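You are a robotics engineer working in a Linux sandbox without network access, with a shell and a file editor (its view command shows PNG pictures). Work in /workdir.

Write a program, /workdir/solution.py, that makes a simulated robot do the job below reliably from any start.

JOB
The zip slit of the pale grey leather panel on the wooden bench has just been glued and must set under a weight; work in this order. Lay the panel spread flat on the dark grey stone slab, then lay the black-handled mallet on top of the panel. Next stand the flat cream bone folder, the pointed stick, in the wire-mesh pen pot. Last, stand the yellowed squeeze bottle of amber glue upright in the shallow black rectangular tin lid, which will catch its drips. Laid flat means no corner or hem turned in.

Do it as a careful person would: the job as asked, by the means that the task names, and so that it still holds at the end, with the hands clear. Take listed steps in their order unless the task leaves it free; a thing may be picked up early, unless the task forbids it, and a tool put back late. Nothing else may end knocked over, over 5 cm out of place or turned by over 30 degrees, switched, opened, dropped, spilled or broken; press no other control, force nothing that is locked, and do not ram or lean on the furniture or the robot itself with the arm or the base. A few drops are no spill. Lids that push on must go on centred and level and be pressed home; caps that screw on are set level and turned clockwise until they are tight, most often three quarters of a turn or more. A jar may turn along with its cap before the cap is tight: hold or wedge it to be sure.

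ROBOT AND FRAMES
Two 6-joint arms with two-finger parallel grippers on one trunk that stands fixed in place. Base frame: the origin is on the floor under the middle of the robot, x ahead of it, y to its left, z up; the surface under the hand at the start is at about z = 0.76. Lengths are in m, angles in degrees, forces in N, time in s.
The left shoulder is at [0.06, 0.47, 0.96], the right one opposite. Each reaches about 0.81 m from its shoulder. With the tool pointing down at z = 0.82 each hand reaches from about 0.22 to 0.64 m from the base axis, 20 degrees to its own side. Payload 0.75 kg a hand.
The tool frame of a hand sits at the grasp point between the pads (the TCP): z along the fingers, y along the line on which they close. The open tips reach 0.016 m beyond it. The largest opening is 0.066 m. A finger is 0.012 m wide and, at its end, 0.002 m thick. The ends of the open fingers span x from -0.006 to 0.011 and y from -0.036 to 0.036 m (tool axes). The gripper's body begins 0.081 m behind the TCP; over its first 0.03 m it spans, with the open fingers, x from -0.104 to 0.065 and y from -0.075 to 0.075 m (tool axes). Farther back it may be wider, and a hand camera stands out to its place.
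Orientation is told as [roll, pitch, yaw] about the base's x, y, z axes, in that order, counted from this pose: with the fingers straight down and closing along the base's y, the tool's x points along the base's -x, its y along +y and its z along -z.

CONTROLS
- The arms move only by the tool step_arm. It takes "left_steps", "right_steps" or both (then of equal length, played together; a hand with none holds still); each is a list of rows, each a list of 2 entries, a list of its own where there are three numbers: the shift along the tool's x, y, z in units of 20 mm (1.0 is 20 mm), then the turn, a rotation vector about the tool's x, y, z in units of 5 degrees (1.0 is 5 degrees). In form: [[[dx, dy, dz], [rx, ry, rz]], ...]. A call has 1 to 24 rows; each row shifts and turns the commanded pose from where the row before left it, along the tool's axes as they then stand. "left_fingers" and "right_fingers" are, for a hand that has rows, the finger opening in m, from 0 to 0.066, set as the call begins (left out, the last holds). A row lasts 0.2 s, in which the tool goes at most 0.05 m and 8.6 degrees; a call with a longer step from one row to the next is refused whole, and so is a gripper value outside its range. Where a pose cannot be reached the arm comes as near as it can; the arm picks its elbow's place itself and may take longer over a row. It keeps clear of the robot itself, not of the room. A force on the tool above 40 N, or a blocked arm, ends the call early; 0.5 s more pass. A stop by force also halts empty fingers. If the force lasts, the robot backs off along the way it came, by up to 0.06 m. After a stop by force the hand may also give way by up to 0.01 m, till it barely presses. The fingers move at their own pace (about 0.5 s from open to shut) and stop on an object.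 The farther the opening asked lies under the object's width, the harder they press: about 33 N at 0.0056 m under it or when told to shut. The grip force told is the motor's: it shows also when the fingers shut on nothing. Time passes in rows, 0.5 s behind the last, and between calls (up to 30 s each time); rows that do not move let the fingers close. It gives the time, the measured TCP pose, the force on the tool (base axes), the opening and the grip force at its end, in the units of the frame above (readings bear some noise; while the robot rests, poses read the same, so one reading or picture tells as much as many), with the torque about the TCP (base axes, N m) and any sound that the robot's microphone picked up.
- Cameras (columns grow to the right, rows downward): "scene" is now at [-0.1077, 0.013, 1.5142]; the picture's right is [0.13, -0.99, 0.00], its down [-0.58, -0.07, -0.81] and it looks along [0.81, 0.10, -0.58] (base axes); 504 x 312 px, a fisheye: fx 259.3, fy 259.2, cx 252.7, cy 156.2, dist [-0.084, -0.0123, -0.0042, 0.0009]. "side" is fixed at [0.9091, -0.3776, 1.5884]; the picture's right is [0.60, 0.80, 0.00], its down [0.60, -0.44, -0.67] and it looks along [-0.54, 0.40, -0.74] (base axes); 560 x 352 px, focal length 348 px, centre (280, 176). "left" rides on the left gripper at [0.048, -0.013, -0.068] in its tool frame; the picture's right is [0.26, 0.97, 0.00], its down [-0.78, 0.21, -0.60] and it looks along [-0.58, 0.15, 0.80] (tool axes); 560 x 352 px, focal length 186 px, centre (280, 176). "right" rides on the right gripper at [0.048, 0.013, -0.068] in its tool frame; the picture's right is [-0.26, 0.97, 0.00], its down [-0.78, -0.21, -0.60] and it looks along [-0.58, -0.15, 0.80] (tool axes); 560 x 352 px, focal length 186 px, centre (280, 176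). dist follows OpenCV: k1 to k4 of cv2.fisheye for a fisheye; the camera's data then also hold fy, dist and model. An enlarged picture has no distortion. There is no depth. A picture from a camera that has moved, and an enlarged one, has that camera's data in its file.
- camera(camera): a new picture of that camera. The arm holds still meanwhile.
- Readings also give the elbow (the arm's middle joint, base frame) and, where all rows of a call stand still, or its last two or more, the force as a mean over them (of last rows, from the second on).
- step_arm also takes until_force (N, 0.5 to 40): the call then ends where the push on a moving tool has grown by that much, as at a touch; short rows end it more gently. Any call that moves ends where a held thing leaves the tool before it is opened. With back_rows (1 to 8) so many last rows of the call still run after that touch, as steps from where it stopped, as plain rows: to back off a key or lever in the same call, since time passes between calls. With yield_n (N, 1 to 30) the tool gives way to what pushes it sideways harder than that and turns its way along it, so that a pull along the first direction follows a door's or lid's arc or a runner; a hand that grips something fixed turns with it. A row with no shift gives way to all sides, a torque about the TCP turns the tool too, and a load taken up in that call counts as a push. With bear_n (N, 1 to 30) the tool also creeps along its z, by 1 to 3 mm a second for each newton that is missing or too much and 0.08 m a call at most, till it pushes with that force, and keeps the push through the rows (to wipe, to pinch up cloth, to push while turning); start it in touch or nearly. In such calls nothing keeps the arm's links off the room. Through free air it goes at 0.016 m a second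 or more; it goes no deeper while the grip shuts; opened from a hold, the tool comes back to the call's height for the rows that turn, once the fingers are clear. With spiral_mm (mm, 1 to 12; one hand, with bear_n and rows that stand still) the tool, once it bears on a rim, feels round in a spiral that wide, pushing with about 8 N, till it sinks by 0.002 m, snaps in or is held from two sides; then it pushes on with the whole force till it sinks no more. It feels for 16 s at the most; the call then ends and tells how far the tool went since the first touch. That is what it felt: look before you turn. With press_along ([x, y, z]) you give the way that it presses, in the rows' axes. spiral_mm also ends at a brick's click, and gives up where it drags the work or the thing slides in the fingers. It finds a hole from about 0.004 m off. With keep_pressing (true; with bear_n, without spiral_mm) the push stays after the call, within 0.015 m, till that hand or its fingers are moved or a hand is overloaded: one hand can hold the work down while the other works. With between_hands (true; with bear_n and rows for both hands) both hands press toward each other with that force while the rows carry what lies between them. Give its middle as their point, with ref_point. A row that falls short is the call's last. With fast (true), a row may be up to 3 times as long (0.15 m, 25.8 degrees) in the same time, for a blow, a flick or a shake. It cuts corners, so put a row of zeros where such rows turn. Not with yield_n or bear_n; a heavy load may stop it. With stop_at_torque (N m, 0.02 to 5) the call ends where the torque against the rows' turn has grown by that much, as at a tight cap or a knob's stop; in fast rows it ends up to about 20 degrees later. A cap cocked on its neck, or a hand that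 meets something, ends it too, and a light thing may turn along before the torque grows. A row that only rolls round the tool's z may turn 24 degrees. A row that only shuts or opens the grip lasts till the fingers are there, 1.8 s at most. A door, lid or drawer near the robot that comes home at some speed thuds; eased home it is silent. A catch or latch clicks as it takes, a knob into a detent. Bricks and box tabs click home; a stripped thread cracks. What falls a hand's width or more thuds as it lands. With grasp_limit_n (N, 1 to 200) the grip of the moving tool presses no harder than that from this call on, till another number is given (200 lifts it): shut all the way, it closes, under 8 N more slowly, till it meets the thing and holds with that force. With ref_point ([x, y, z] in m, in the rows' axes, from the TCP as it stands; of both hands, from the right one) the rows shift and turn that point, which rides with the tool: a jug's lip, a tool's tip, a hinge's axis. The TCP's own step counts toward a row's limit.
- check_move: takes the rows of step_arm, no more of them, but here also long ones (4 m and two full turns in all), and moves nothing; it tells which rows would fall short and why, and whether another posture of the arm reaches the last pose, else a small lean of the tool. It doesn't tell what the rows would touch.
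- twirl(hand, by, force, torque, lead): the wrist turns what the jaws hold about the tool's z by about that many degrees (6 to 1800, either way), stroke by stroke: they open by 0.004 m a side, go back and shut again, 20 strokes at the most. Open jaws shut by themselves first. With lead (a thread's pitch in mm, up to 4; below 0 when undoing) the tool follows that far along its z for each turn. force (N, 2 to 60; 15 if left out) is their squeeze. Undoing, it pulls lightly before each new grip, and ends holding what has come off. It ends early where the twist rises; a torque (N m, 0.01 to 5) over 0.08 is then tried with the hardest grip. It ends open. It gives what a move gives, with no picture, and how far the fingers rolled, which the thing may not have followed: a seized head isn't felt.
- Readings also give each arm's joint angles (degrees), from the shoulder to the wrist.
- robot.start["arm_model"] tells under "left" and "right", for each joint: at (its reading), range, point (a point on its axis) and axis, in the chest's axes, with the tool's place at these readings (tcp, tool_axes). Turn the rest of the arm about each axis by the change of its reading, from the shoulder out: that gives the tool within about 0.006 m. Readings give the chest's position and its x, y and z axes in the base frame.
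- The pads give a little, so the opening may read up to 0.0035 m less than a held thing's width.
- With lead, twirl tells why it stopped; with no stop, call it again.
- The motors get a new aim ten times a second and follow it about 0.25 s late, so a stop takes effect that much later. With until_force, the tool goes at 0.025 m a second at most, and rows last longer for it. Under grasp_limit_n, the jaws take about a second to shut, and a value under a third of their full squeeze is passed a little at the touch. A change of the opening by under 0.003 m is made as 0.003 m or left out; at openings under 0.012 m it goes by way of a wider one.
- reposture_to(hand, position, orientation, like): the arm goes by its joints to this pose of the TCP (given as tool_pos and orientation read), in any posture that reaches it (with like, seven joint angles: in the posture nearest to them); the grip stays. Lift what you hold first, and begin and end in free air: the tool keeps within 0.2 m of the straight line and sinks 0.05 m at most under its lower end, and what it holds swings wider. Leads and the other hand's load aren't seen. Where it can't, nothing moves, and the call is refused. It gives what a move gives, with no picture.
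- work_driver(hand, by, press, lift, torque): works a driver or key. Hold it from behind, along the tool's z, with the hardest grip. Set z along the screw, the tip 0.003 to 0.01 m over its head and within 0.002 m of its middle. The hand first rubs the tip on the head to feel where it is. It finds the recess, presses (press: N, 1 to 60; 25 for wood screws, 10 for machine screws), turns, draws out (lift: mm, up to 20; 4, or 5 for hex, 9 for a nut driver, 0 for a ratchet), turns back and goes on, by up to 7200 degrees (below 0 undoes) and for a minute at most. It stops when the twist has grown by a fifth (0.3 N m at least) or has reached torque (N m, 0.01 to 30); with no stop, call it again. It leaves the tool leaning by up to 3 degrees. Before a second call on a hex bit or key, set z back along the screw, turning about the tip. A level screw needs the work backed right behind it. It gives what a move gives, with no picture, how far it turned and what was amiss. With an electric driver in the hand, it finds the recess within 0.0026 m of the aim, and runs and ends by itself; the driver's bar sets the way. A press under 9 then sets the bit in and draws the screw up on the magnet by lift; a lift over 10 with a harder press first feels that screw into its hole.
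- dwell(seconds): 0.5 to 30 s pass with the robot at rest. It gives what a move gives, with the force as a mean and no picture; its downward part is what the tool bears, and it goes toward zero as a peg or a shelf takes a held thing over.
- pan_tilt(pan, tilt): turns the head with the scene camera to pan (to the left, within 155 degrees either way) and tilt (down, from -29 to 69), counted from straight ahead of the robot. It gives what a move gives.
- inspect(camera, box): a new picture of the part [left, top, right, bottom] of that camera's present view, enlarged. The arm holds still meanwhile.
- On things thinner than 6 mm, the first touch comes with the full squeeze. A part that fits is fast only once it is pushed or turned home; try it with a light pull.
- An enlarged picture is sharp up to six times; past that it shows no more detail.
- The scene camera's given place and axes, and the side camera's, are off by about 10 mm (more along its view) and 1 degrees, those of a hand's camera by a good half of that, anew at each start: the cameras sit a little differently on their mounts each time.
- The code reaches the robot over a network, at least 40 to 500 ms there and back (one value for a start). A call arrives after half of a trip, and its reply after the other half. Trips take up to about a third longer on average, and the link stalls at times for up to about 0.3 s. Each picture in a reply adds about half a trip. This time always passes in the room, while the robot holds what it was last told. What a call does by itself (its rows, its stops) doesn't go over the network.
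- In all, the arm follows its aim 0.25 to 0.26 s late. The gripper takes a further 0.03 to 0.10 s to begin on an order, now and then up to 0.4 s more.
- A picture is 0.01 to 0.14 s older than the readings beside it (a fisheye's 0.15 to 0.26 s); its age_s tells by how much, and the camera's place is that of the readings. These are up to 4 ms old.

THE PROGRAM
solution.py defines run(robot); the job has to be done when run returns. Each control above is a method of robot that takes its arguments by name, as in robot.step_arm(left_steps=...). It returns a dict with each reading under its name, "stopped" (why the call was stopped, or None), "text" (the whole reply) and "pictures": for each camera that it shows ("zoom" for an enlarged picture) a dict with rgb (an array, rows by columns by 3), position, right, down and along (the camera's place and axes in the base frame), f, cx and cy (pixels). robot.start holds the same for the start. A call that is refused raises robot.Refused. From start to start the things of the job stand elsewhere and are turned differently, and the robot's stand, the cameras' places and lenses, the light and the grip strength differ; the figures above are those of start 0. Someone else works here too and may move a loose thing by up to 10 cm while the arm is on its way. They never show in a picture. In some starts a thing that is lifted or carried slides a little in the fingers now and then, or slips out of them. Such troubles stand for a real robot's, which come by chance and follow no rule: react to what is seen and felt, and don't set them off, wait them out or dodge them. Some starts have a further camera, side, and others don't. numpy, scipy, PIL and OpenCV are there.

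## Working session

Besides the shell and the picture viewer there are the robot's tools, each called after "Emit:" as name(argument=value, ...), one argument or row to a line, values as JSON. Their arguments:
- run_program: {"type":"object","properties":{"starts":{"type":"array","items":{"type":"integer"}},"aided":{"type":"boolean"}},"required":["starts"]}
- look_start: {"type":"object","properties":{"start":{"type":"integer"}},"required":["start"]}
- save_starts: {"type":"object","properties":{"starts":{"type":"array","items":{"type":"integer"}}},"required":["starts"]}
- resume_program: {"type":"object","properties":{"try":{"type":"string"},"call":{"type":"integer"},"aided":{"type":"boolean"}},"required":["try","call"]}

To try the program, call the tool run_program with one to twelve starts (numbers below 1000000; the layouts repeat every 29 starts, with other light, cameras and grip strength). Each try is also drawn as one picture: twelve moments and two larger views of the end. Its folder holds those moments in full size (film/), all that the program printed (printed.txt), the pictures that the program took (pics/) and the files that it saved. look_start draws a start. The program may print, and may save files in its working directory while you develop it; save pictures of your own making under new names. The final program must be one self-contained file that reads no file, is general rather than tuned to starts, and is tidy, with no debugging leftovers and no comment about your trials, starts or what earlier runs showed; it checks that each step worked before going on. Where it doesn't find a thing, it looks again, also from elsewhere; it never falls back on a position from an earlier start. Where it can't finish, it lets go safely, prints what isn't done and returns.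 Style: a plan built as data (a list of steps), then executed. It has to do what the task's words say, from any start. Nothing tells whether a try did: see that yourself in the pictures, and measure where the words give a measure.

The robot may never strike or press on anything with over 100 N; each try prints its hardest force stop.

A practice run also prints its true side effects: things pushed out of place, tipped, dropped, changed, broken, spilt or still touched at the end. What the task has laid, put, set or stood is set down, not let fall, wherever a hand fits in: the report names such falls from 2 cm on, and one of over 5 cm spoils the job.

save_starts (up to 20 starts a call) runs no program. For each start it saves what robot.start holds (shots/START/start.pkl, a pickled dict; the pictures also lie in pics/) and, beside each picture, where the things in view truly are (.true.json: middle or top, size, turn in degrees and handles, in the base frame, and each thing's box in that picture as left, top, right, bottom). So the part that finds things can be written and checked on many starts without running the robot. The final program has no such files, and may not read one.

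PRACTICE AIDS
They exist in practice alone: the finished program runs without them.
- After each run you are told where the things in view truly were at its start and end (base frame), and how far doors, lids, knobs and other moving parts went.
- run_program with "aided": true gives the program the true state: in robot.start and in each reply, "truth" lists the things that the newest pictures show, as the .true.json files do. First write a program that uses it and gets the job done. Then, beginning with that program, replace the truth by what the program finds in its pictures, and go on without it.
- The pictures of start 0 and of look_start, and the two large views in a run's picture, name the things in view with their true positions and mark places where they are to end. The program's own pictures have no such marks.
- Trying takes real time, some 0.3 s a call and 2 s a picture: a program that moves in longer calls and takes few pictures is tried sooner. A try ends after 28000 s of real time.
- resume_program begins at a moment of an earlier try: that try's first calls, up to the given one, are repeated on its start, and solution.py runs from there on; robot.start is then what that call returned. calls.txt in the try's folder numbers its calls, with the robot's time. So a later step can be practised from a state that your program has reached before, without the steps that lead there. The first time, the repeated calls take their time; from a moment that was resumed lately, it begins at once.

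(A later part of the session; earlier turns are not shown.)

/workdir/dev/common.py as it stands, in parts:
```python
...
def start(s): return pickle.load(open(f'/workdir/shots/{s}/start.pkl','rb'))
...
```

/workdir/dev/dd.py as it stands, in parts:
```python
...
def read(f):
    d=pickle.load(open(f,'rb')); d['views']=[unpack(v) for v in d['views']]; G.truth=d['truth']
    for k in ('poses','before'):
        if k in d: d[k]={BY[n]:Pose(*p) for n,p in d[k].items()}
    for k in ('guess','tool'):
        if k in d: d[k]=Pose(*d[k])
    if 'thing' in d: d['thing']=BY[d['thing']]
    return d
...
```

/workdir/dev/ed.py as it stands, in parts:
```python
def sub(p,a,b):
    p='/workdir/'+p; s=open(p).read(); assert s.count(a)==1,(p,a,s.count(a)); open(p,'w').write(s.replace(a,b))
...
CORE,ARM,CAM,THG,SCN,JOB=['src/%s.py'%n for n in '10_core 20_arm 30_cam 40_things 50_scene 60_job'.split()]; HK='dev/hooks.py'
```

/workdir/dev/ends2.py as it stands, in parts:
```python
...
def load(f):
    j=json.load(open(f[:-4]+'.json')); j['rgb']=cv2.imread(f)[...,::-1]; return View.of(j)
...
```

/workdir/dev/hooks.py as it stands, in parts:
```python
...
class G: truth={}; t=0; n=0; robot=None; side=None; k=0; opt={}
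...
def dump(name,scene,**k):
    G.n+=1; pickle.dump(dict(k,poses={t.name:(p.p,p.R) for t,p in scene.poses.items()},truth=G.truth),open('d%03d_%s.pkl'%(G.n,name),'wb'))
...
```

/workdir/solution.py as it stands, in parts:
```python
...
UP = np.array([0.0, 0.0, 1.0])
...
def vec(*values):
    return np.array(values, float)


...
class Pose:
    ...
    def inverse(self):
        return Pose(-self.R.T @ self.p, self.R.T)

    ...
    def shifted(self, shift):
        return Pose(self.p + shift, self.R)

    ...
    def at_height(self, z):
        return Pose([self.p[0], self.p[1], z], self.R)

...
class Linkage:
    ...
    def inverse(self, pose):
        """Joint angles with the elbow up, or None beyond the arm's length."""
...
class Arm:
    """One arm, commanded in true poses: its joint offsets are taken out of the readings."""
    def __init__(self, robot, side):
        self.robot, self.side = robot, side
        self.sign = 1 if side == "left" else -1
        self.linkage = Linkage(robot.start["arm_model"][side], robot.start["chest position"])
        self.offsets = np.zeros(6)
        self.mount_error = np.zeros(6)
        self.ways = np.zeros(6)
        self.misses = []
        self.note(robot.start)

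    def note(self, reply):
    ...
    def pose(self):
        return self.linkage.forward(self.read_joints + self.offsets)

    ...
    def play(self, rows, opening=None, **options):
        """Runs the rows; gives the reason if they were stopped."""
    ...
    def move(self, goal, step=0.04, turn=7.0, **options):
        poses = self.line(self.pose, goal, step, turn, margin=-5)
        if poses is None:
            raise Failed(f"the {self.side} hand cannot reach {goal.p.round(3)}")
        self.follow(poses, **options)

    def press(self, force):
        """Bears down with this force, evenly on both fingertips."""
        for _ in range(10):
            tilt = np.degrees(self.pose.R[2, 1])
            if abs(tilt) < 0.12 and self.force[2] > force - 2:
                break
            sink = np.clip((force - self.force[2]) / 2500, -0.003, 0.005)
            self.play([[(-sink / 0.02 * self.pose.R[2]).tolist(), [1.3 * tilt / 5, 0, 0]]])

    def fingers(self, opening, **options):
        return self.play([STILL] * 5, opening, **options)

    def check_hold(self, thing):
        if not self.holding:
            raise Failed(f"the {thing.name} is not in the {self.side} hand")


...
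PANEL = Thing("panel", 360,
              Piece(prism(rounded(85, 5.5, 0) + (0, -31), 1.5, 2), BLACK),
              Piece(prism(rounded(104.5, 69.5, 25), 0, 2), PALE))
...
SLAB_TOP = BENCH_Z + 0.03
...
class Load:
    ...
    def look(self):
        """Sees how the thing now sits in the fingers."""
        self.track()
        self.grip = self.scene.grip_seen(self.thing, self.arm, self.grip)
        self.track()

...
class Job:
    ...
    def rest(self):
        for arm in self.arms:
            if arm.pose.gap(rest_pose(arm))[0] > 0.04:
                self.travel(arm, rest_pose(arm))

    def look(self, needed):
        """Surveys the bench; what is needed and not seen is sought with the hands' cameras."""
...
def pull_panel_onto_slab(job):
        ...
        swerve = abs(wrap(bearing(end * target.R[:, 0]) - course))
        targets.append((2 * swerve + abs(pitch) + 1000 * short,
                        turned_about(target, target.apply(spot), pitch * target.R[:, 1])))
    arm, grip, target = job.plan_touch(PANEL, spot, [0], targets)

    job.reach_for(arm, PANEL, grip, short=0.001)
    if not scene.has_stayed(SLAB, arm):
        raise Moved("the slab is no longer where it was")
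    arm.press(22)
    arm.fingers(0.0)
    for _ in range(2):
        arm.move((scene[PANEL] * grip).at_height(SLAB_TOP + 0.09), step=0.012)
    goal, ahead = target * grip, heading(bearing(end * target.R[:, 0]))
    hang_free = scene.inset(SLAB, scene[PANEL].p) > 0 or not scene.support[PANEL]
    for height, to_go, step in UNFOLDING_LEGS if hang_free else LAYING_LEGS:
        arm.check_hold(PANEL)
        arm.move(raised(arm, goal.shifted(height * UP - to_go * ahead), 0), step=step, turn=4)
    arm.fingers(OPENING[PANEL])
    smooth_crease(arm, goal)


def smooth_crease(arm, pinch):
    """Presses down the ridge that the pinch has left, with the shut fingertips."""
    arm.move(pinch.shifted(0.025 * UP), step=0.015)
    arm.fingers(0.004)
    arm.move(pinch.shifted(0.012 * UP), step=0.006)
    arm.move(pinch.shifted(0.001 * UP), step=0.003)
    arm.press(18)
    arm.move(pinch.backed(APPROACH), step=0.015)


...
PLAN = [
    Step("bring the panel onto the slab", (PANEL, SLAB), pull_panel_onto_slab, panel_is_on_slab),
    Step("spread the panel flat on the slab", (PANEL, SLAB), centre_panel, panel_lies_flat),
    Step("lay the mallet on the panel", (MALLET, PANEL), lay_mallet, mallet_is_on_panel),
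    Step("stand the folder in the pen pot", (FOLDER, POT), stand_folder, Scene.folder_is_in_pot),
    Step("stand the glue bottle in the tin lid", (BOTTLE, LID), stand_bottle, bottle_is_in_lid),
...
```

View /workdir/dev/v.png

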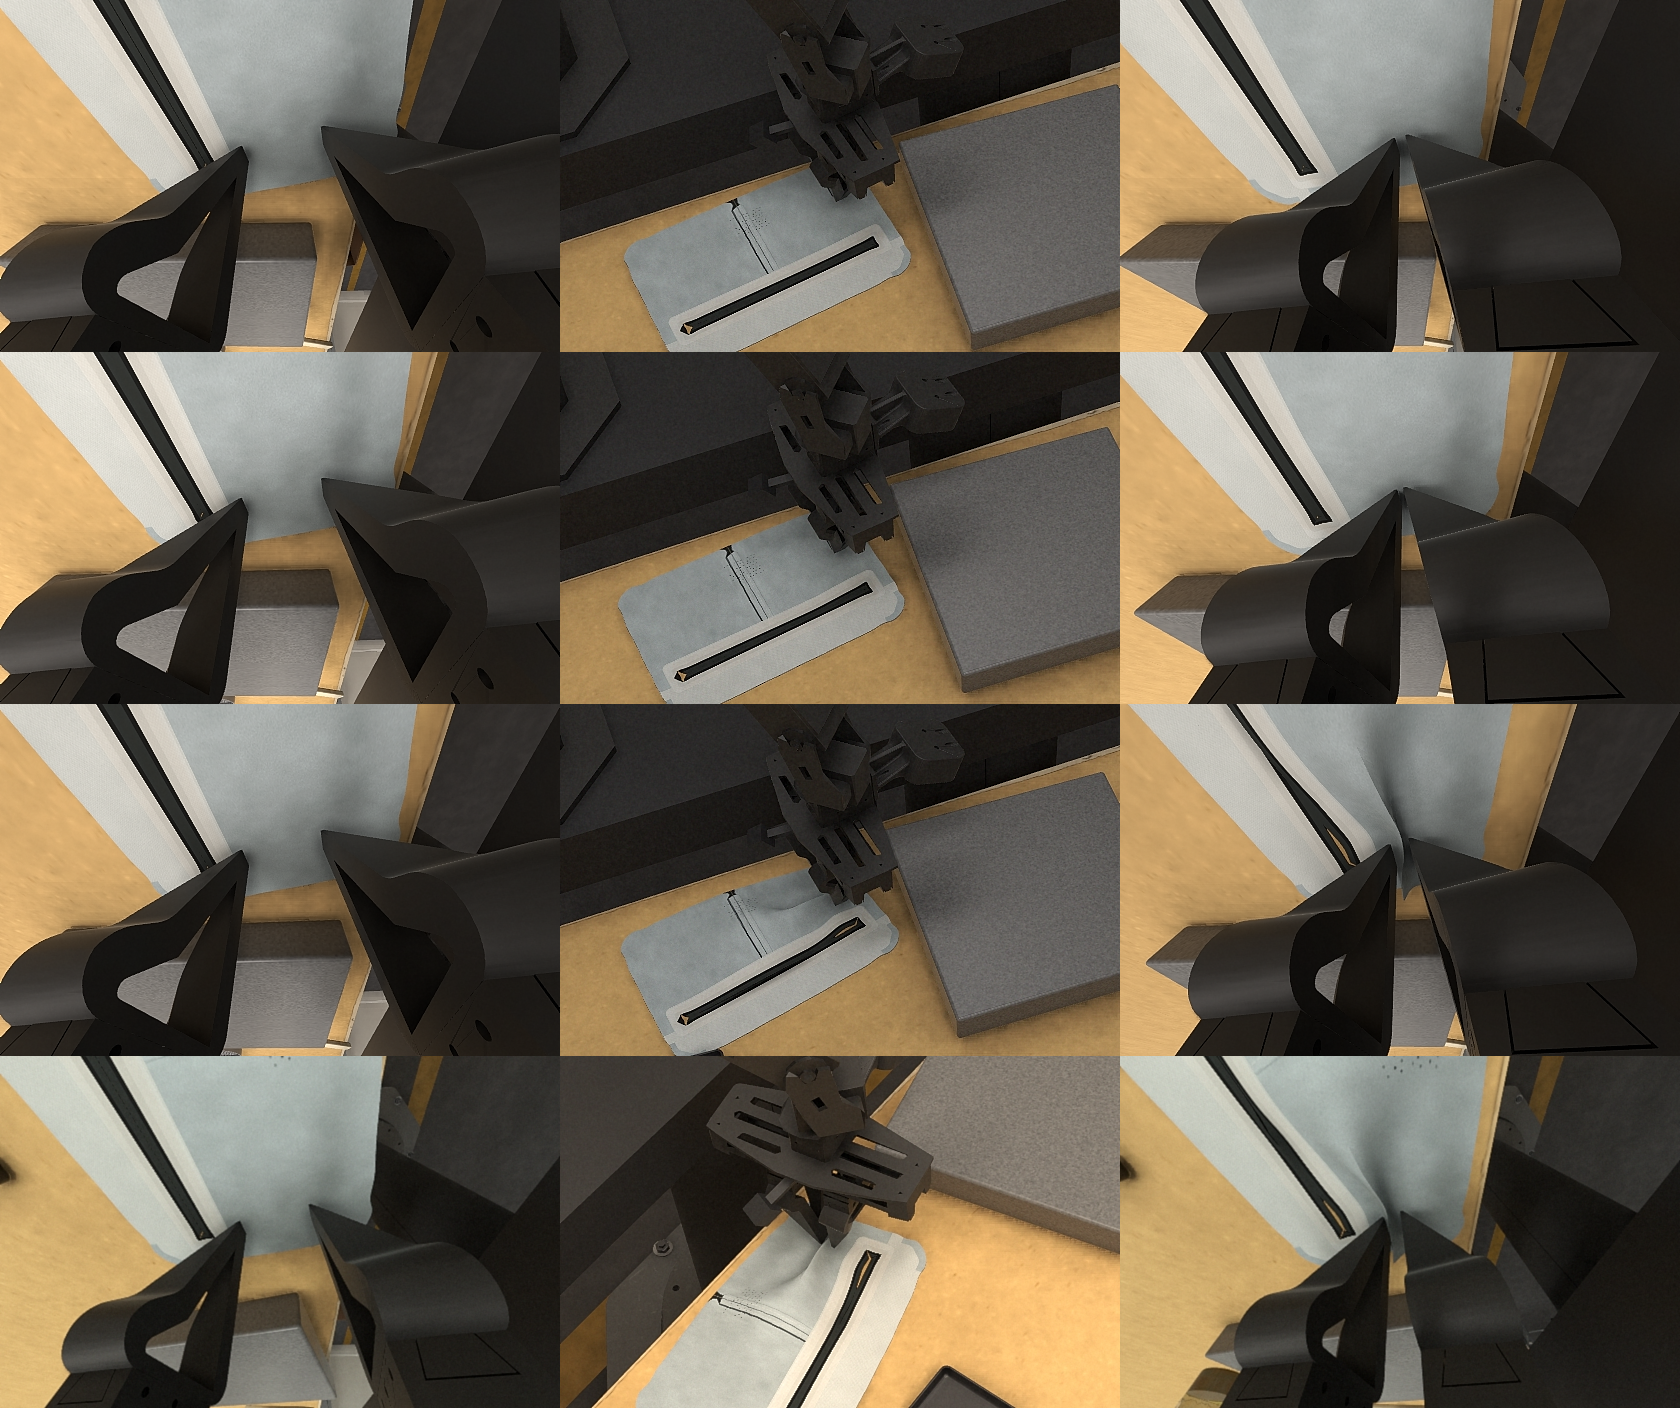

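```bash
cd /workdir && sed -n 55,66p runs/046_start224/calls.txt; ls runs/046_start224/*.npy; cat > dev/t6.py <<'EOF'

import glob,json,os
np.set_printoptions(precision=2,suppress=True)
def run(robot):
    V=json.load(open('/workdir/dev/vars.json')); n=len(glob.glob('/workdir/runs/*'))-V['n0']
    src,tilt0,force,opening=V['v'][min(max(n,0),len(V['v'])-1)]
    a=Arm(robot,'right'); x=np.load(glob.glob('/workdir/runs/%s/*.npy'%src)[0]).reshape(5,6); a.offsets,a.mount_error=x[3:5]
    P=a.pose
    if opening!=0.04:
        a.move(P.shifted(.008*UP),step=.004); a.fingers(opening)
        s=P.R[:,1]*np.sign(-P.R[0,1])*(opening-.04)/2; P=P.shifted(s)
        a.move(P.shifted(.004*UP),step=.004); a.move(P,step=.002)
    for _ in range(12):
        tilt = np.degrees(a.pose.R[2, 1])-tilt0
        if abs(tilt) < 0.12 and a.force[2] > force - 2: break
        sink = np.clip((force - a.force[2]) / 2500, -0.003, 0.005)
        a.play([[(-sink / 0.02 * a.pose.R[2]).tolist(), [1.3 * tilt / 5, 0, 0]]])
    r=robot.dwell(seconds=.5)
    s='n%d %s y%s tilt %.2f F%s T%s z%.1f'%(n,(tilt0,force,opening),a.pose.R[:,1],np.degrees(a.pose.R[2,1]),a.force,np.array(r['right_ft_torque'])@a.pose.R,1000*a.pose.p[2])
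    a.fingers(0.0); s+=' shut w%.1f sq%.1f'%(1000*a.opening,a.squeeze)
    cv2.imwrite('shut.png',robot.camera(camera='right')['pictures']['right']['rgb'][...,::-1])
    try: a.move(P.shifted(.07*UP),step=.012)
    except Failed: pass
    print(s,'LIFTED w%.1f'%(1000*a.opening))
EOF
cat src/*.py dev/t6.py > solution.py
python - <<'EOF'
import json,glob
s='046_start224'
json.dump(dict(n0=len(glob.glob('/workdir/runs/*')),v=[(s,0,22,.04),(s,0,22,.04),(s,1,22,.04),(s,-1,22,.04),(s,0,22,.054),(s,0,32,.04)]),open('/workdir/dev/vars.json','w'))
EOF
```

```text
55 76.6 s step_arm
56 77.8 s step_arm
57 79.2 s step_arm
58 79.5 s inspect
59 79.9 s camera
60 81.1 s step_arm
61 81.4 s camera
62 88.2 s step_arm
63 88.4 s inspect
64 88.9 s camera
65 91.0 s step_arm
66 95.8 s step_arm
runs/046_start224/0.3498_0.0543_0.9939.npy
```

Emit:
resume_program(
  try="046_start224",
  call=59,
  aided=true,
)

```text
start 224: the program ran to its end; ended at 91 s after 5 calls; force stops 0; side effects: none; picture: runs/047_start224/film.png
truly, at the start (base frame, m): bag panel in work middle [0.28, -0.317, 0.761], its own corners [[0.191, -0.234, 0.761], [0.222, -0.423, 0.762], [0.353, -0.402, 0.761], [0.322, -0.213, 0.761]], 100% lying open; granite slab top [0.337, -0.088, 0.789], turned 86.0 degrees; two-faced mallet middle [0.763, -0.171, 0.772], turned 93.0 degrees; blunt bone folder middle [0.261, 0.107, 0.763], turned -31.0 degrees; pen pot top [0.43, 0.16, 0.764], turned 154.0 degrees; used glue bottle middle [0.511, 0.044, 0.819], turned -106.0 degrees; ink pad lid top [0.403, -0.43, 0.764], turned -96.0 degrees; nozzle cap of the used glue bottle middle [0.511, 0.044, 0.898], turned -106.0 degrees; pen pot middle [0.43, 0.16, 0.809], turned 154.0 degrees; granite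 slab middle [0.337, -0.088, 0.775], turned 86.0 degrees; pad of work tickets middle [0.63, 0.185, 0.763], turned -84.0 degrees; lift-off lid of the ink pad middle [0.403, -0.43, 0.765], turned -96.0 degrees; pencil middle [0.58, 0.36, 0.764], turned -80.0 degrees
truly, at the end (base frame, m): bag panel in work middle [0.289, -0.316, 0.761], its own corners [[0.204, -0.23, 0.761], [0.226, -0.42, 0.761], [0.358, -0.405, 0.761], [0.336, -0.214, 0.761]], 100% lying open; granite slab top [0.337, -0.088, 0.789], turned 86.0 degrees; two-faced mallet middle [0.763, -0.171, 0.772], turned 93.0 degrees; blunt bone folder middle [0.261, 0.107, 0.763], turned -31.0 degrees; pen pot top [0.43, 0.16, 0.764], turned 154.0 degrees; used glue bottle middle [0.511, 0.044, 0.819], turned -106.0 degrees; ink pad lid top [0.403, -0.43, 0.764], turned -96.0 degrees; granite slab middle [0.337, -0.088, 0.775], turned 86.0 degrees; lift-off lid of the ink pad middle [0.403, -0.43, 0.765], turned -96.0 degrees; nozzle cap of the used glue bottle middle [0.511, 0.044, 0.898], turned -106.0 degrees; pen pot middle [0.43, 0.16, 0.809], turned 154.0 degrees
truly, parts that move: drying fan vanes turns from 0 (shut) to 180 (open) degrees: 0 at the start, 0 to 0 on the way, 0 at the end
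n1 (0, 22, 0.04) y[-0.99 -0.17 -0.  ] tilt -0.03 F[-1.1 -3.3 22. ] T[-0.71  0.23  0.05] z777.3 shut w2.8 sq5.5 LIFTED w0.4
```

Emit:
resume_program(
  try="046_start224",
  call=59,
  aided=true,
)

```text
start 224: the program ran to its end; ended at 89 s after 7 calls; force stops 0; side effects: none; picture: runs/048_start224/film.png
truly, at the start (base frame, m): bag panel in work middle [0.28, -0.317, 0.761], its own corners [[0.191, -0.234, 0.761], [0.222, -0.423, 0.762], [0.353, -0.402, 0.761], [0.322, -0.213, 0.761]], 100% lying open; granite slab top [0.337, -0.088, 0.789], turned 86.0 degrees; two-faced mallet middle [0.763, -0.171, 0.772], turned 93.0 degrees; blunt bone folder middle [0.261, 0.107, 0.763], turned -31.0 degrees; pen pot top [0.43, 0.16, 0.764], turned 154.0 degrees; used glue bottle middle [0.511, 0.044, 0.819], turned -106.0 degrees; ink pad lid top [0.403, -0.43, 0.764], turned -96.0 degrees; nozzle cap of the used glue bottle middle [0.511, 0.044, 0.898], turned -106.0 degrees; pen pot middle [0.43, 0.16, 0.809], turned 154.0 degrees; granite slab middle [0.337, -0.088, 0.775], turned 86.0 degrees; pad of work tickets middle [0.63, 0.185, 0.763], turned -84.0 degrees; lift-off lid of the ink pad middle [0.403, -0.43, 0.765], turned -96.0 degrees; pencil middle [0.58, 0.36, 0.764], turned -80.0 degrees
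truly, at the end (base frame, m): bag panel in work middle [0.27, -0.319, 0.761], its own corners [[0.171, -0.248, 0.761], [0.225, -0.432, 0.761], [0.353, -0.394, 0.761], [0.298, -0.21, 0.761]], 100% lying open; granite slab top [0.337, -0.088, 0.789], turned 86.0 degrees; two-faced mallet middle [0.763, -0.171, 0.772], turned 93.0 degrees; blunt bone folder middle [0.261, 0.107, 0.763], turned -31.0 degrees; used glue bottle middle [0.511, 0.044, 0.819], turned -106.0 degrees; ink pad lid top [0.403, -0.43, 0.764], turned -96.0 degrees; granite slab middle [0.337, -0.088, 0.775], turned 86.0 degrees; lift-off lid of the ink pad middle [0.403, -0.43, 0.765], turned -96.0 degrees; nozzle cap of the used glue bottle middle [0.511, 0.044, 0.898], turned -106.0 degrees; pen pot middle [0.43, 0.16, 0.809], turned 154.0 degrees
n2 (1, 22, 0.04) y[-0.99 -0.16  0.02] tilt 0.97 F[ -9.1 -11.5  23.8] T[0.58 0.05 0.02] z777.5 shut w0.0 sq16.7 LIFTED w0.0
```

Emit:
resume_program(
  try="046_start224",
  call=59,
  aided=true,
)

```text
start 224: the program ran to its end; ended at 87 s after 5 calls; force stops 0; side effects: none; picture: runs/049_start224/film.png
truly, at the start (base frame, m): bag panel in work middle [0.28, -0.317, 0.761], its own corners [[0.191, -0.234, 0.761], [0.222, -0.423, 0.762], [0.353, -0.402, 0.761], [0.322, -0.213, 0.761]], 100% lying open; granite slab top [0.337, -0.088, 0.789], turned 86.0 degrees; two-faced mallet middle [0.763, -0.171, 0.772], turned 93.0 degrees; blunt bone folder middle [0.261, 0.107, 0.763], turned -31.0 degrees; pen pot top [0.43, 0.16, 0.764], turned 154.0 degrees; used glue bottle middle [0.511, 0.044, 0.819], turned -106.0 degrees; ink pad lid top [0.403, -0.43, 0.764], turned -96.0 degrees; nozzle cap of the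 used glue bottle middle [0.511, 0.044, 0.898], turned -106.0 degrees; pen pot middle [0.43, 0.16, 0.809], turned 154.0 degrees; granite slab middle [0.337, -0.088, 0.775], turned 86.0 degrees; pad of work tickets middle [0.63, 0.185, 0.763], turned -84.0 degrees; lift-off lid of the ink pad middle [0.403, -0.43, 0.765], turned -96.0 degrees; pencil middle [0.58, 0.36, 0.764], turned -80.0 degrees
truly, at the end (base frame, m): bag panel in work middle [0.295, -0.317, 0.761], its own corners [[0.21, -0.231, 0.761], [0.232, -0.421, 0.761], [0.364, -0.406, 0.761], [0.342, -0.215, 0.761]], 100% lying open; granite slab top [0.337, -0.088, 0.789], turned 86.0 degrees; two-faced mallet middle [0.763, -0.171, 0.772], turned 93.0 degrees; blunt bone folder middle [0.261, 0.107, 0.763], turned -31.0 degrees; used glue bottle middle [0.511, 0.044, 0.819], turned -106.0 degrees; ink pad lid top [0.403, -0.43, 0.764], turned -96.0 degrees; granite slab middle [0.337, -0.088, 0.775], turned 86.0 degrees; lift-off lid of the ink pad middle [0.403, -0.43, 0.765], turned -96.0 degrees; nozzle cap of the used glue bottle middle [0.511, 0.044, 0.898], turned -106.0 degrees; pen pot middle [0.43, 0.16, 0.809], turned 154.0 degrees
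n3 (-1, 22, 0.04) y[-0.98 -0.17 -0.02] tilt -0.92 F[ 2.7  1.  24.6] T[-1.02  0.41  0.01] z777.5 shut w0.0 sq14.3 LIFTED w0.0
```

Emit:
resume_program(
  try="046_start224",
  call=59,
  aided=true,
)

```text
start 224: the program ran to its end; ended at 98 s after 13 calls; force stops 0; side effects: panel is still touched; picture: runs/050_start224/film.png
truly, at the start (base frame, m): bag panel in work middle [0.28, -0.317, 0.761], its own corners [[0.191, -0.234, 0.761], [0.222, -0.423, 0.762], [0.353, -0.402, 0.761], [0.322, -0.213, 0.761]], 100% lying open; granite slab top [0.337, -0.088, 0.789], turned 86.0 degrees; two-faced mallet middle [0.763, -0.171, 0.772], turned 93.0 degrees; blunt bone folder middle [0.261, 0.107, 0.763], turned -31.0 degrees; pen pot top [0.43, 0.16, 0.764], turned 154.0 degrees; used glue bottle middle [0.511, 0.044, 0.819], turned -106.0 degrees; ink pad lid top [0.403, -0.43, 0.764], turned -96.0 degrees; nozzle cap of the used glue bottle middle [0.511, 0.044, 0.898], turned -106.0 degrees; pen pot middle [0.43, 0.16, 0.809], turned 154.0 degrees; granite slab middle [0.337, -0.088, 0.775], turned 86.0 degrees; pad of work tickets middle [0.63, 0.185, 0.763], turned -84.0 degrees; lift-off lid of the ink pad middle [0.403, -0.43, 0.765], turned -96.0 degrees; pencil middle [0.58, 0.36, 0.764], turned -80.0 degrees
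truly, at the end (base frame, m): bag panel in work middle [0.264, -0.313, 0.789], its own corners [[0.215, -0.236, 0.798], [0.206, -0.41, 0.768], [0.336, -0.389, 0.761], [0.285, -0.211, 0.798]], 84% lying open; granite slab top [0.337, -0.088, 0.789], turned 86.0 degrees; two-faced mallet middle [0.763, -0.171, 0.772], turned 93.0 degrees; blunt bone folder middle [0.261, 0.107, 0.763], turned -31.0 degrees; used glue bottle middle [0.511, 0.044, 0.819], turned -106.0 degrees; ink pad lid top [0.403, -0.43, 0.764], turned -96.0 degrees; granite slab middle [0.337, -0.088, 0.775], turned 86.0 degrees; lift-off lid of the ink pad middle [0.403, -0.43, 0.765], turned -96.0 degrees; nozzle cap of the used glue bottle middle [0.511, 0.044, 0.898], turned -106.0 degrees
n4 (0, 22, 0.054) y[-0.99 -0.17  0.  ] tilt 0.08 F[-5.4 -6.4 26.8] T[-0.52  0.27  0.01] z777.3 shut w9.2 sq23.0 LIFTED w8.6
```

Emit:
resume_program(
  try="046_start224",
  call=59,
  aided=true,
)

```text
start 224: the program ran to its end; ended at 96 s after 10 calls; force stops 0; side effects: panel is still touched; picture: runs/051_start224/film.png
truly, at the start (base frame, m): bag panel in work middle [0.28, -0.317, 0.761], its own corners [[0.191, -0.234, 0.761], [0.222, -0.423, 0.762], [0.353, -0.402, 0.761], [0.322, -0.213, 0.761]], 100% lying open; granite slab top [0.337, -0.088, 0.789], turned 86.0 degrees; two-faced mallet middle [0.763, -0.171, 0.772], turned 93.0 degrees; blunt bone folder middle [0.261, 0.107, 0.763], turned -31.0 degrees; pen pot top [0.43, 0.16, 0.764], turned 154.0 degrees; used glue bottle middle [0.511, 0.044, 0.819], turned -106.0 degrees; ink pad lid top [0.403, -0.43, 0.764], turned -96.0 degrees; nozzle cap of the used glue bottle middle [0.511, 0.044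, 0.898], turned -106.0 degrees; pen pot middle [0.43, 0.16, 0.809], turned 154.0 degrees; granite slab middle [0.337, -0.088, 0.775], turned 86.0 degrees; pad of work tickets middle [0.63, 0.185, 0.763], turned -84.0 degrees; lift-off lid of the ink pad middle [0.403, -0.43, 0.765], turned -96.0 degrees; pencil middle [0.58, 0.36, 0.764], turned -80.0 degrees
truly, at the end (base frame, m): bag panel in work middle [0.263, -0.32, 0.787], its own corners [[0.227, -0.235, 0.775], [0.196, -0.409, 0.761], [0.327, -0.405, 0.761], [0.278, -0.225, 0.765]], 82% lying open; granite slab top [0.337, -0.088, 0.789], turned 86.0 degrees; two-faced mallet middle [0.763, -0.171, 0.772], turned 93.0 degrees; blunt bone folder middle [0.261, 0.107, 0.763], turned -31.0 degrees; pen pot top [0.43, 0.16, 0.764], turned 154.0 degrees; used glue bottle middle [0.511, 0.044, 0.819], turned -106.0 degrees; ink pad lid top [0.403, -0.43, 0.764], turned -96.0 degrees; granite slab middle [0.337, -0.088, 0.775], turned 86.0 degrees; lift-off lid of the ink pad middle [0.403, -0.43, 0.765], turned -96.0 degrees; nozzle cap of the used glue bottle middle [0.511, 0.044, 0.898], turned -106.0 degrees; pen pot middle [0.43, 0.16, 0.809], turned 154.0 degrees
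n5 (0, 32, 0.04) y[-0.99 -0.17  0.  ] tilt 0.07 F[ -8.  -13.   31.8] T[-0.23  0.06 -0.18] z777.3 shut w2.6 sq9.6 LIFTED w2.4
```

```bash
cd /workdir && python - <<'EOF'
import json,glob
t=open('dev/t6.py').read()
a=t.index("        a.move(P.shifted(.008*UP)"); b=t.index("    for _ in range(12)")
open('dev/t6.py','w').write(t[:a]+"        a.fingers(opening)\n"+t[b:])
s='046_start224'
json.dump(dict(n0=len(glob.glob('/workdir/runs/*'))+1,v=[(s,0,26,.054),(s,-.6,26,.054),(s,1,26,.054),(s,-1.2,26,.054),(s,1.6,26,.054)]),open('/workdir/dev/vars.json','w'))
EOF
cat src/*.py dev/t6.py > solution.py
```

```text
(no output)
```

Emit:
resume_program(
  try="046_start224",
  call=59,
  aided=true,
)

```text
start 224: the program ran to its end; ended at 96 s after 9 calls; force stops 0; side effects: panel is still touched; picture: runs/052_start224/film.png
truly, at the start (base frame, m): bag panel in work middle [0.28, -0.317, 0.761], its own corners [[0.191, -0.234, 0.761], [0.222, -0.423, 0.762], [0.353, -0.402, 0.761], [0.322, -0.213, 0.761]], 100% lying open; granite slab top [0.337, -0.088, 0.789], turned 86.0 degrees; two-faced mallet middle [0.763, -0.171, 0.772], turned 93.0 degrees; blunt bone folder middle [0.261, 0.107, 0.763], turned -31.0 degrees; pen pot top [0.43, 0.16, 0.764], turned 154.0 degrees; used glue bottle middle [0.511, 0.044, 0.819], turned -106.0 degrees; ink pad lid top [0.403, -0.43, 0.764], turned -96.0 degrees; nozzle cap of the used glue bottle middle [0.511, 0.044, 0.898], turned -106.0 degrees; pen pot middle [0.43, 0.16, 0.809], turned 154.0 degrees; granite slab middle [0.337, -0.088, 0.775], turned 86.0 degrees; pad of work tickets middle [0.63, 0.185, 0.763], turned -84.0 degrees; lift-off lid of the ink pad middle [0.403, -0.43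, 0.765], turned -96.0 degrees; pencil middle [0.58, 0.36, 0.764], turned -80.0 degrees
truly, at the end (base frame, m): bag panel in work middle [0.273, -0.316, 0.786], its own corners [[0.231, -0.23, 0.791], [0.211, -0.408, 0.762], [0.342, -0.4, 0.76], [0.288, -0.218, 0.762]], 82% lying open; granite slab top [0.337, -0.088, 0.789], turned 86.0 degrees; two-faced mallet middle [0.763, -0.171, 0.772], turned 93.0 degrees; blunt bone folder middle [0.261, 0.107, 0.763], turned -31.0 degrees; used glue bottle middle [0.511, 0.044, 0.819], turned -106.0 degrees; ink pad lid top [0.403, -0.43, 0.764], turned -96.0 degrees; granite slab middle [0.337, -0.088, 0.775], turned 86.0 degrees; lift-off lid of the ink pad middle [0.403, -0.43, 0.765], turned -96.0 degrees; nozzle cap of the used glue bottle middle [0.511, 0.044, 0.898], turned -106.0 degrees; pen pot middle [0.43, 0.16, 0.809], turned 154.0 degrees
n0 (0, 26, 0.054) y[-0.99 -0.17 -0.  ] tilt -0.03 F[-3.2 -6.4 27.2] T[-0.84  0.32 -0.19] z777.1 shut w4.2 sq7.1 LIFTED w2.6
```

Emit:
resume_program(
  try="046_start224",
  call=59,
  aided=true,
)

```text
start 224: the program ran to its end; ended at 94 s after 11 calls; force stops 0; side effects: none; picture: runs/053_start224/film.png
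truly, at the start (base frame, m): bag panel in work middle [0.28, -0.317, 0.761], its own corners [[0.191, -0.234, 0.761], [0.222, -0.423, 0.762], [0.353, -0.402, 0.761], [0.322, -0.213, 0.761]], 100% lying open; granite slab top [0.337, -0.088, 0.789], turned 86.0 degrees; two-faced mallet middle [0.763, -0.171, 0.772], turned 93.0 degrees; blunt bone folder middle [0.261, 0.107, 0.763], turned -31.0 degrees; pen pot top [0.43, 0.16, 0.764], turned 154.0 degrees; used glue bottle middle [0.511, 0.044, 0.819], turned -106.0 degrees; ink pad lid top [0.403, -0.43, 0.764], turned -96.0 degrees; nozzle cap of the used glue bottle middle [0.511, 0.044, 0.898], turned -106.0 degrees; pen pot middle [0.43, 0.16, 0.809], turned 154.0 degrees; granite slab middle [0.337, -0.088, 0.775], turned 86.0 degrees; pad of work tickets middle [0.63, 0.185, 0.763], turned -84.0 degrees; lift-off lid of the ink pad middle [0.403, -0.43, 0.765], turned -96.0 degrees; pencil middle [0.58, 0.36, 0.764], turned -80.0 degrees
truly, at the end (base frame, m): bag panel in work middle [0.297, -0.319, 0.761], its own corners [[0.213, -0.231, 0.761], [0.233, -0.422, 0.761], [0.365, -0.408, 0.761], [0.345, -0.217, 0.761]], 100% lying open; granite slab top [0.337, -0.088, 0.789], turned 86.0 degrees; two-faced mallet middle [0.763, -0.171, 0.772], turned 93.0 degrees; blunt bone folder middle [0.261, 0.107, 0.763], turned -31.0 degrees; pen pot top [0.43, 0.16, 0.764], turned 154.0 degrees; used glue bottle middle [0.511, 0.044, 0.819], turned -106.0 degrees; ink pad lid top [0.404, -0.43, 0.764], turned -96.0 degrees; granite slab middle [0.337, -0.088, 0.775], turned 86.0 degrees; lift-off lid of the ink pad middle [0.404, -0.43, 0.765], turned -96.0 degrees; nozzle cap of the used glue bottle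 middle [0.511, 0.044, 0.898], turned -106.0 degrees; pen pot middle [0.43, 0.16, 0.809], turned 154.0 degrees
n1 (-0.6, 26, 0.054) y[-0.98 -0.17 -0.01] tilt -0.62 F[ -6.2 -10.7  24.5] T[-0.33 -0.15 -0.11] z777.5 shut w0.0 sq17.0 LIFTED w0.0
```

Emit:
resume_program(
  try="046_start224",
  call=59,
  aided=true,
)

```text
start 224: the program ran to its end; ended at 97 s after 10 calls; force stops 0; side effects: none; picture: runs/054_start224/film.png
truly, at the start (base frame, m): bag panel in work middle [0.28, -0.317, 0.761], its own corners [[0.191, -0.234, 0.761], [0.222, -0.423, 0.762], [0.353, -0.402, 0.761], [0.322, -0.213, 0.761]], 100% lying open; granite slab top [0.337, -0.088, 0.789], turned 86.0 degrees; two-faced mallet middle [0.763, -0.171, 0.772], turned 93.0 degrees; blunt bone folder middle [0.261, 0.107, 0.763], turned -31.0 degrees; pen pot top [0.43, 0.16, 0.764], turned 154.0 degrees; used glue bottle middle [0.511, 0.044, 0.819], turned -106.0 degrees; ink pad lid top [0.403, -0.43, 0.764], turned -96.0 degrees; nozzle cap of the used glue bottle middle [0.511, 0.044, 0.898], turned -106.0 degrees; pen pot middle [0.43, 0.16, 0.809], turned 154.0 degrees; granite slab middle [0.337, -0.088, 0.775], turned 86.0 degrees; pad of work tickets middle [0.63, 0.185, 0.763], turned -84.0 degrees; lift-off lid of the ink pad middle [0.403, -0.43, 0.765], turned -96.0 degrees; pencil middle [0.58, 0.36, 0.764], turned -80.0 degrees
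truly, at the end (base frame, m): bag panel in work middle [0.268, -0.318, 0.761], its own corners [[0.168, -0.25, 0.76], [0.227, -0.432, 0.761], [0.353, -0.391, 0.761], [0.294, -0.208, 0.761]], 100% lying open; granite slab top [0.337, -0.088, 0.789], turned 86.0 degrees; two-faced mallet middle [0.763, -0.171, 0.772], turned 93.0 degrees; blunt bone folder middle [0.261, 0.107, 0.763], turned -31.0 degrees; pen pot top [0.43, 0.16, 0.764], turned 154.0 degrees; used glue bottle middle [0.511, 0.044, 0.819], turned -106.0 degrees; ink pad lid top [0.403, -0.43, 0.764], turned -96.0 degrees; granite slab middle [0.337, -0.088, 0.775], turned 86.0 degrees; lift-off lid of the ink pad middle [0.403, -0.43, 0.765], turned -96.0 degrees; nozzle cap of the used glue bottle middle [0.511, 0.044, 0.898], turned -106.0 degrees; pen pot middle [0.43, 0.16, 0.809], turned 154.0 degrees
n2 (1, 26, 0.054) y[-0.99 -0.16  0.02] tilt 0.97 F[-4.5 -4.1 27.9] T[0.32 0.35 0.14] z777.4 shut w3.1 sq7.1 LIFTED w0.0
```

```bash
cd /workdir && cat dev/ed.py && python - <<'EOF'
exec(open('/workdir/dev/ed.py').read())
sub(ARM,"""        self.ways = np.zeros(6)
        self.misses = []
""","""        self.ways = np.zeros(6)
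        self.plumb = UP
        self.misses = []
""")
sub(ARM,"""            tilt = np.degrees(self.pose.R[2, 1])
""","""            tilt = np.degrees(self.pose.R[:, 1] @ self.plumb)
""")
sub(JOB,"""    arm.press(22)
    arm.fingers(0.0)
    for _ in range(2):
        arm.move((scene[PANEL] * grip).at_height(SLAB_TOP + 0.09), step=0.012)
""","""    pinch_up(job, arm, grip)
""")
sub(JOB,'''def smooth_crease(arm, pinch):
''','''def pinch_up(job, arm, grip):
    """Raises the panel by a fold.

    If it only slides, the fingertip that dragged it bore harder: that one is kept higher next time.
    """
    pinch = job.scene[PANEL] * grip
    arm.press(25)
    arm.fingers(0.0)
    try:
        for _ in range(2):
            arm.move(pinch.at_height(SLAB_TOP + 0.09), step=0.012)
        arm.check_hold(PANEL)
    except Failed:
        job.rest()
        job.look([PANEL])
        slid = (pinch.inverse() * job.scene[PANEL] * grip).p[1]
        lean = np.interp(slid, (-0.02, 0.02), (-0.55, 0.55))
        arm.plumb = arm.plumb + np.radians(lean) * pinch.R[:, 1]
        raise


def smooth_crease(arm, pinch):
''')
EOF
cat > dev/t7.py <<'EOF'
def tweak():
    G.opt.update(snap=0,moves=0)
    del PLAN[2:]
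_pu=pinch_up
def pinch_up(job,arm,grip):
    if not G.opt.get('inj'):
        k=int(round(1e4*sum(G.robot.start['left_tool_pos'])))%4; G.opt['inj']=e=(0.8,-0.8,1.3,-1.3)[k]
        for a in job.arms: a.plumb=UP+np.radians(e)*vec(1,0,0)
    print('pinch',arm.side,'plumb',np.degrees(arm.plumb[:2]).round(2).tolist(),'at',(job.scene[PANEL]*grip).p.round(3).tolist())
    return _pu(job,arm,grip)
EOF
cp runs/046_*/*.npy dev/cal/ 2>/dev/null; cat src/*.py dev/hooks.py dev/t7.py > solution.py; awk 'length>100' src/*.py
```

```text
def sub(p,a,b):
    p='/workdir/'+p; s=open(p).read(); assert s.count(a)==1,(p,a,s.count(a)); open(p,'w').write(s.replace(a,b))
def span(p,a,b,new):
    p='/workdir/'+p; s=open(p).read(); assert s.count(a)==1,(p,a,s.count(a)); i=s.index(a); j=s.index(b,i+1) if b else len(s); open(p,'w').write(s[:i]+new+s[j:])
CORE,ARM,CAM,THG,SCN,JOB=['src/%s.py'%n for n in '10_core 20_arm 30_cam 40_things 50_scene 60_job'.split()]; HK='dev/hooks.py'
```

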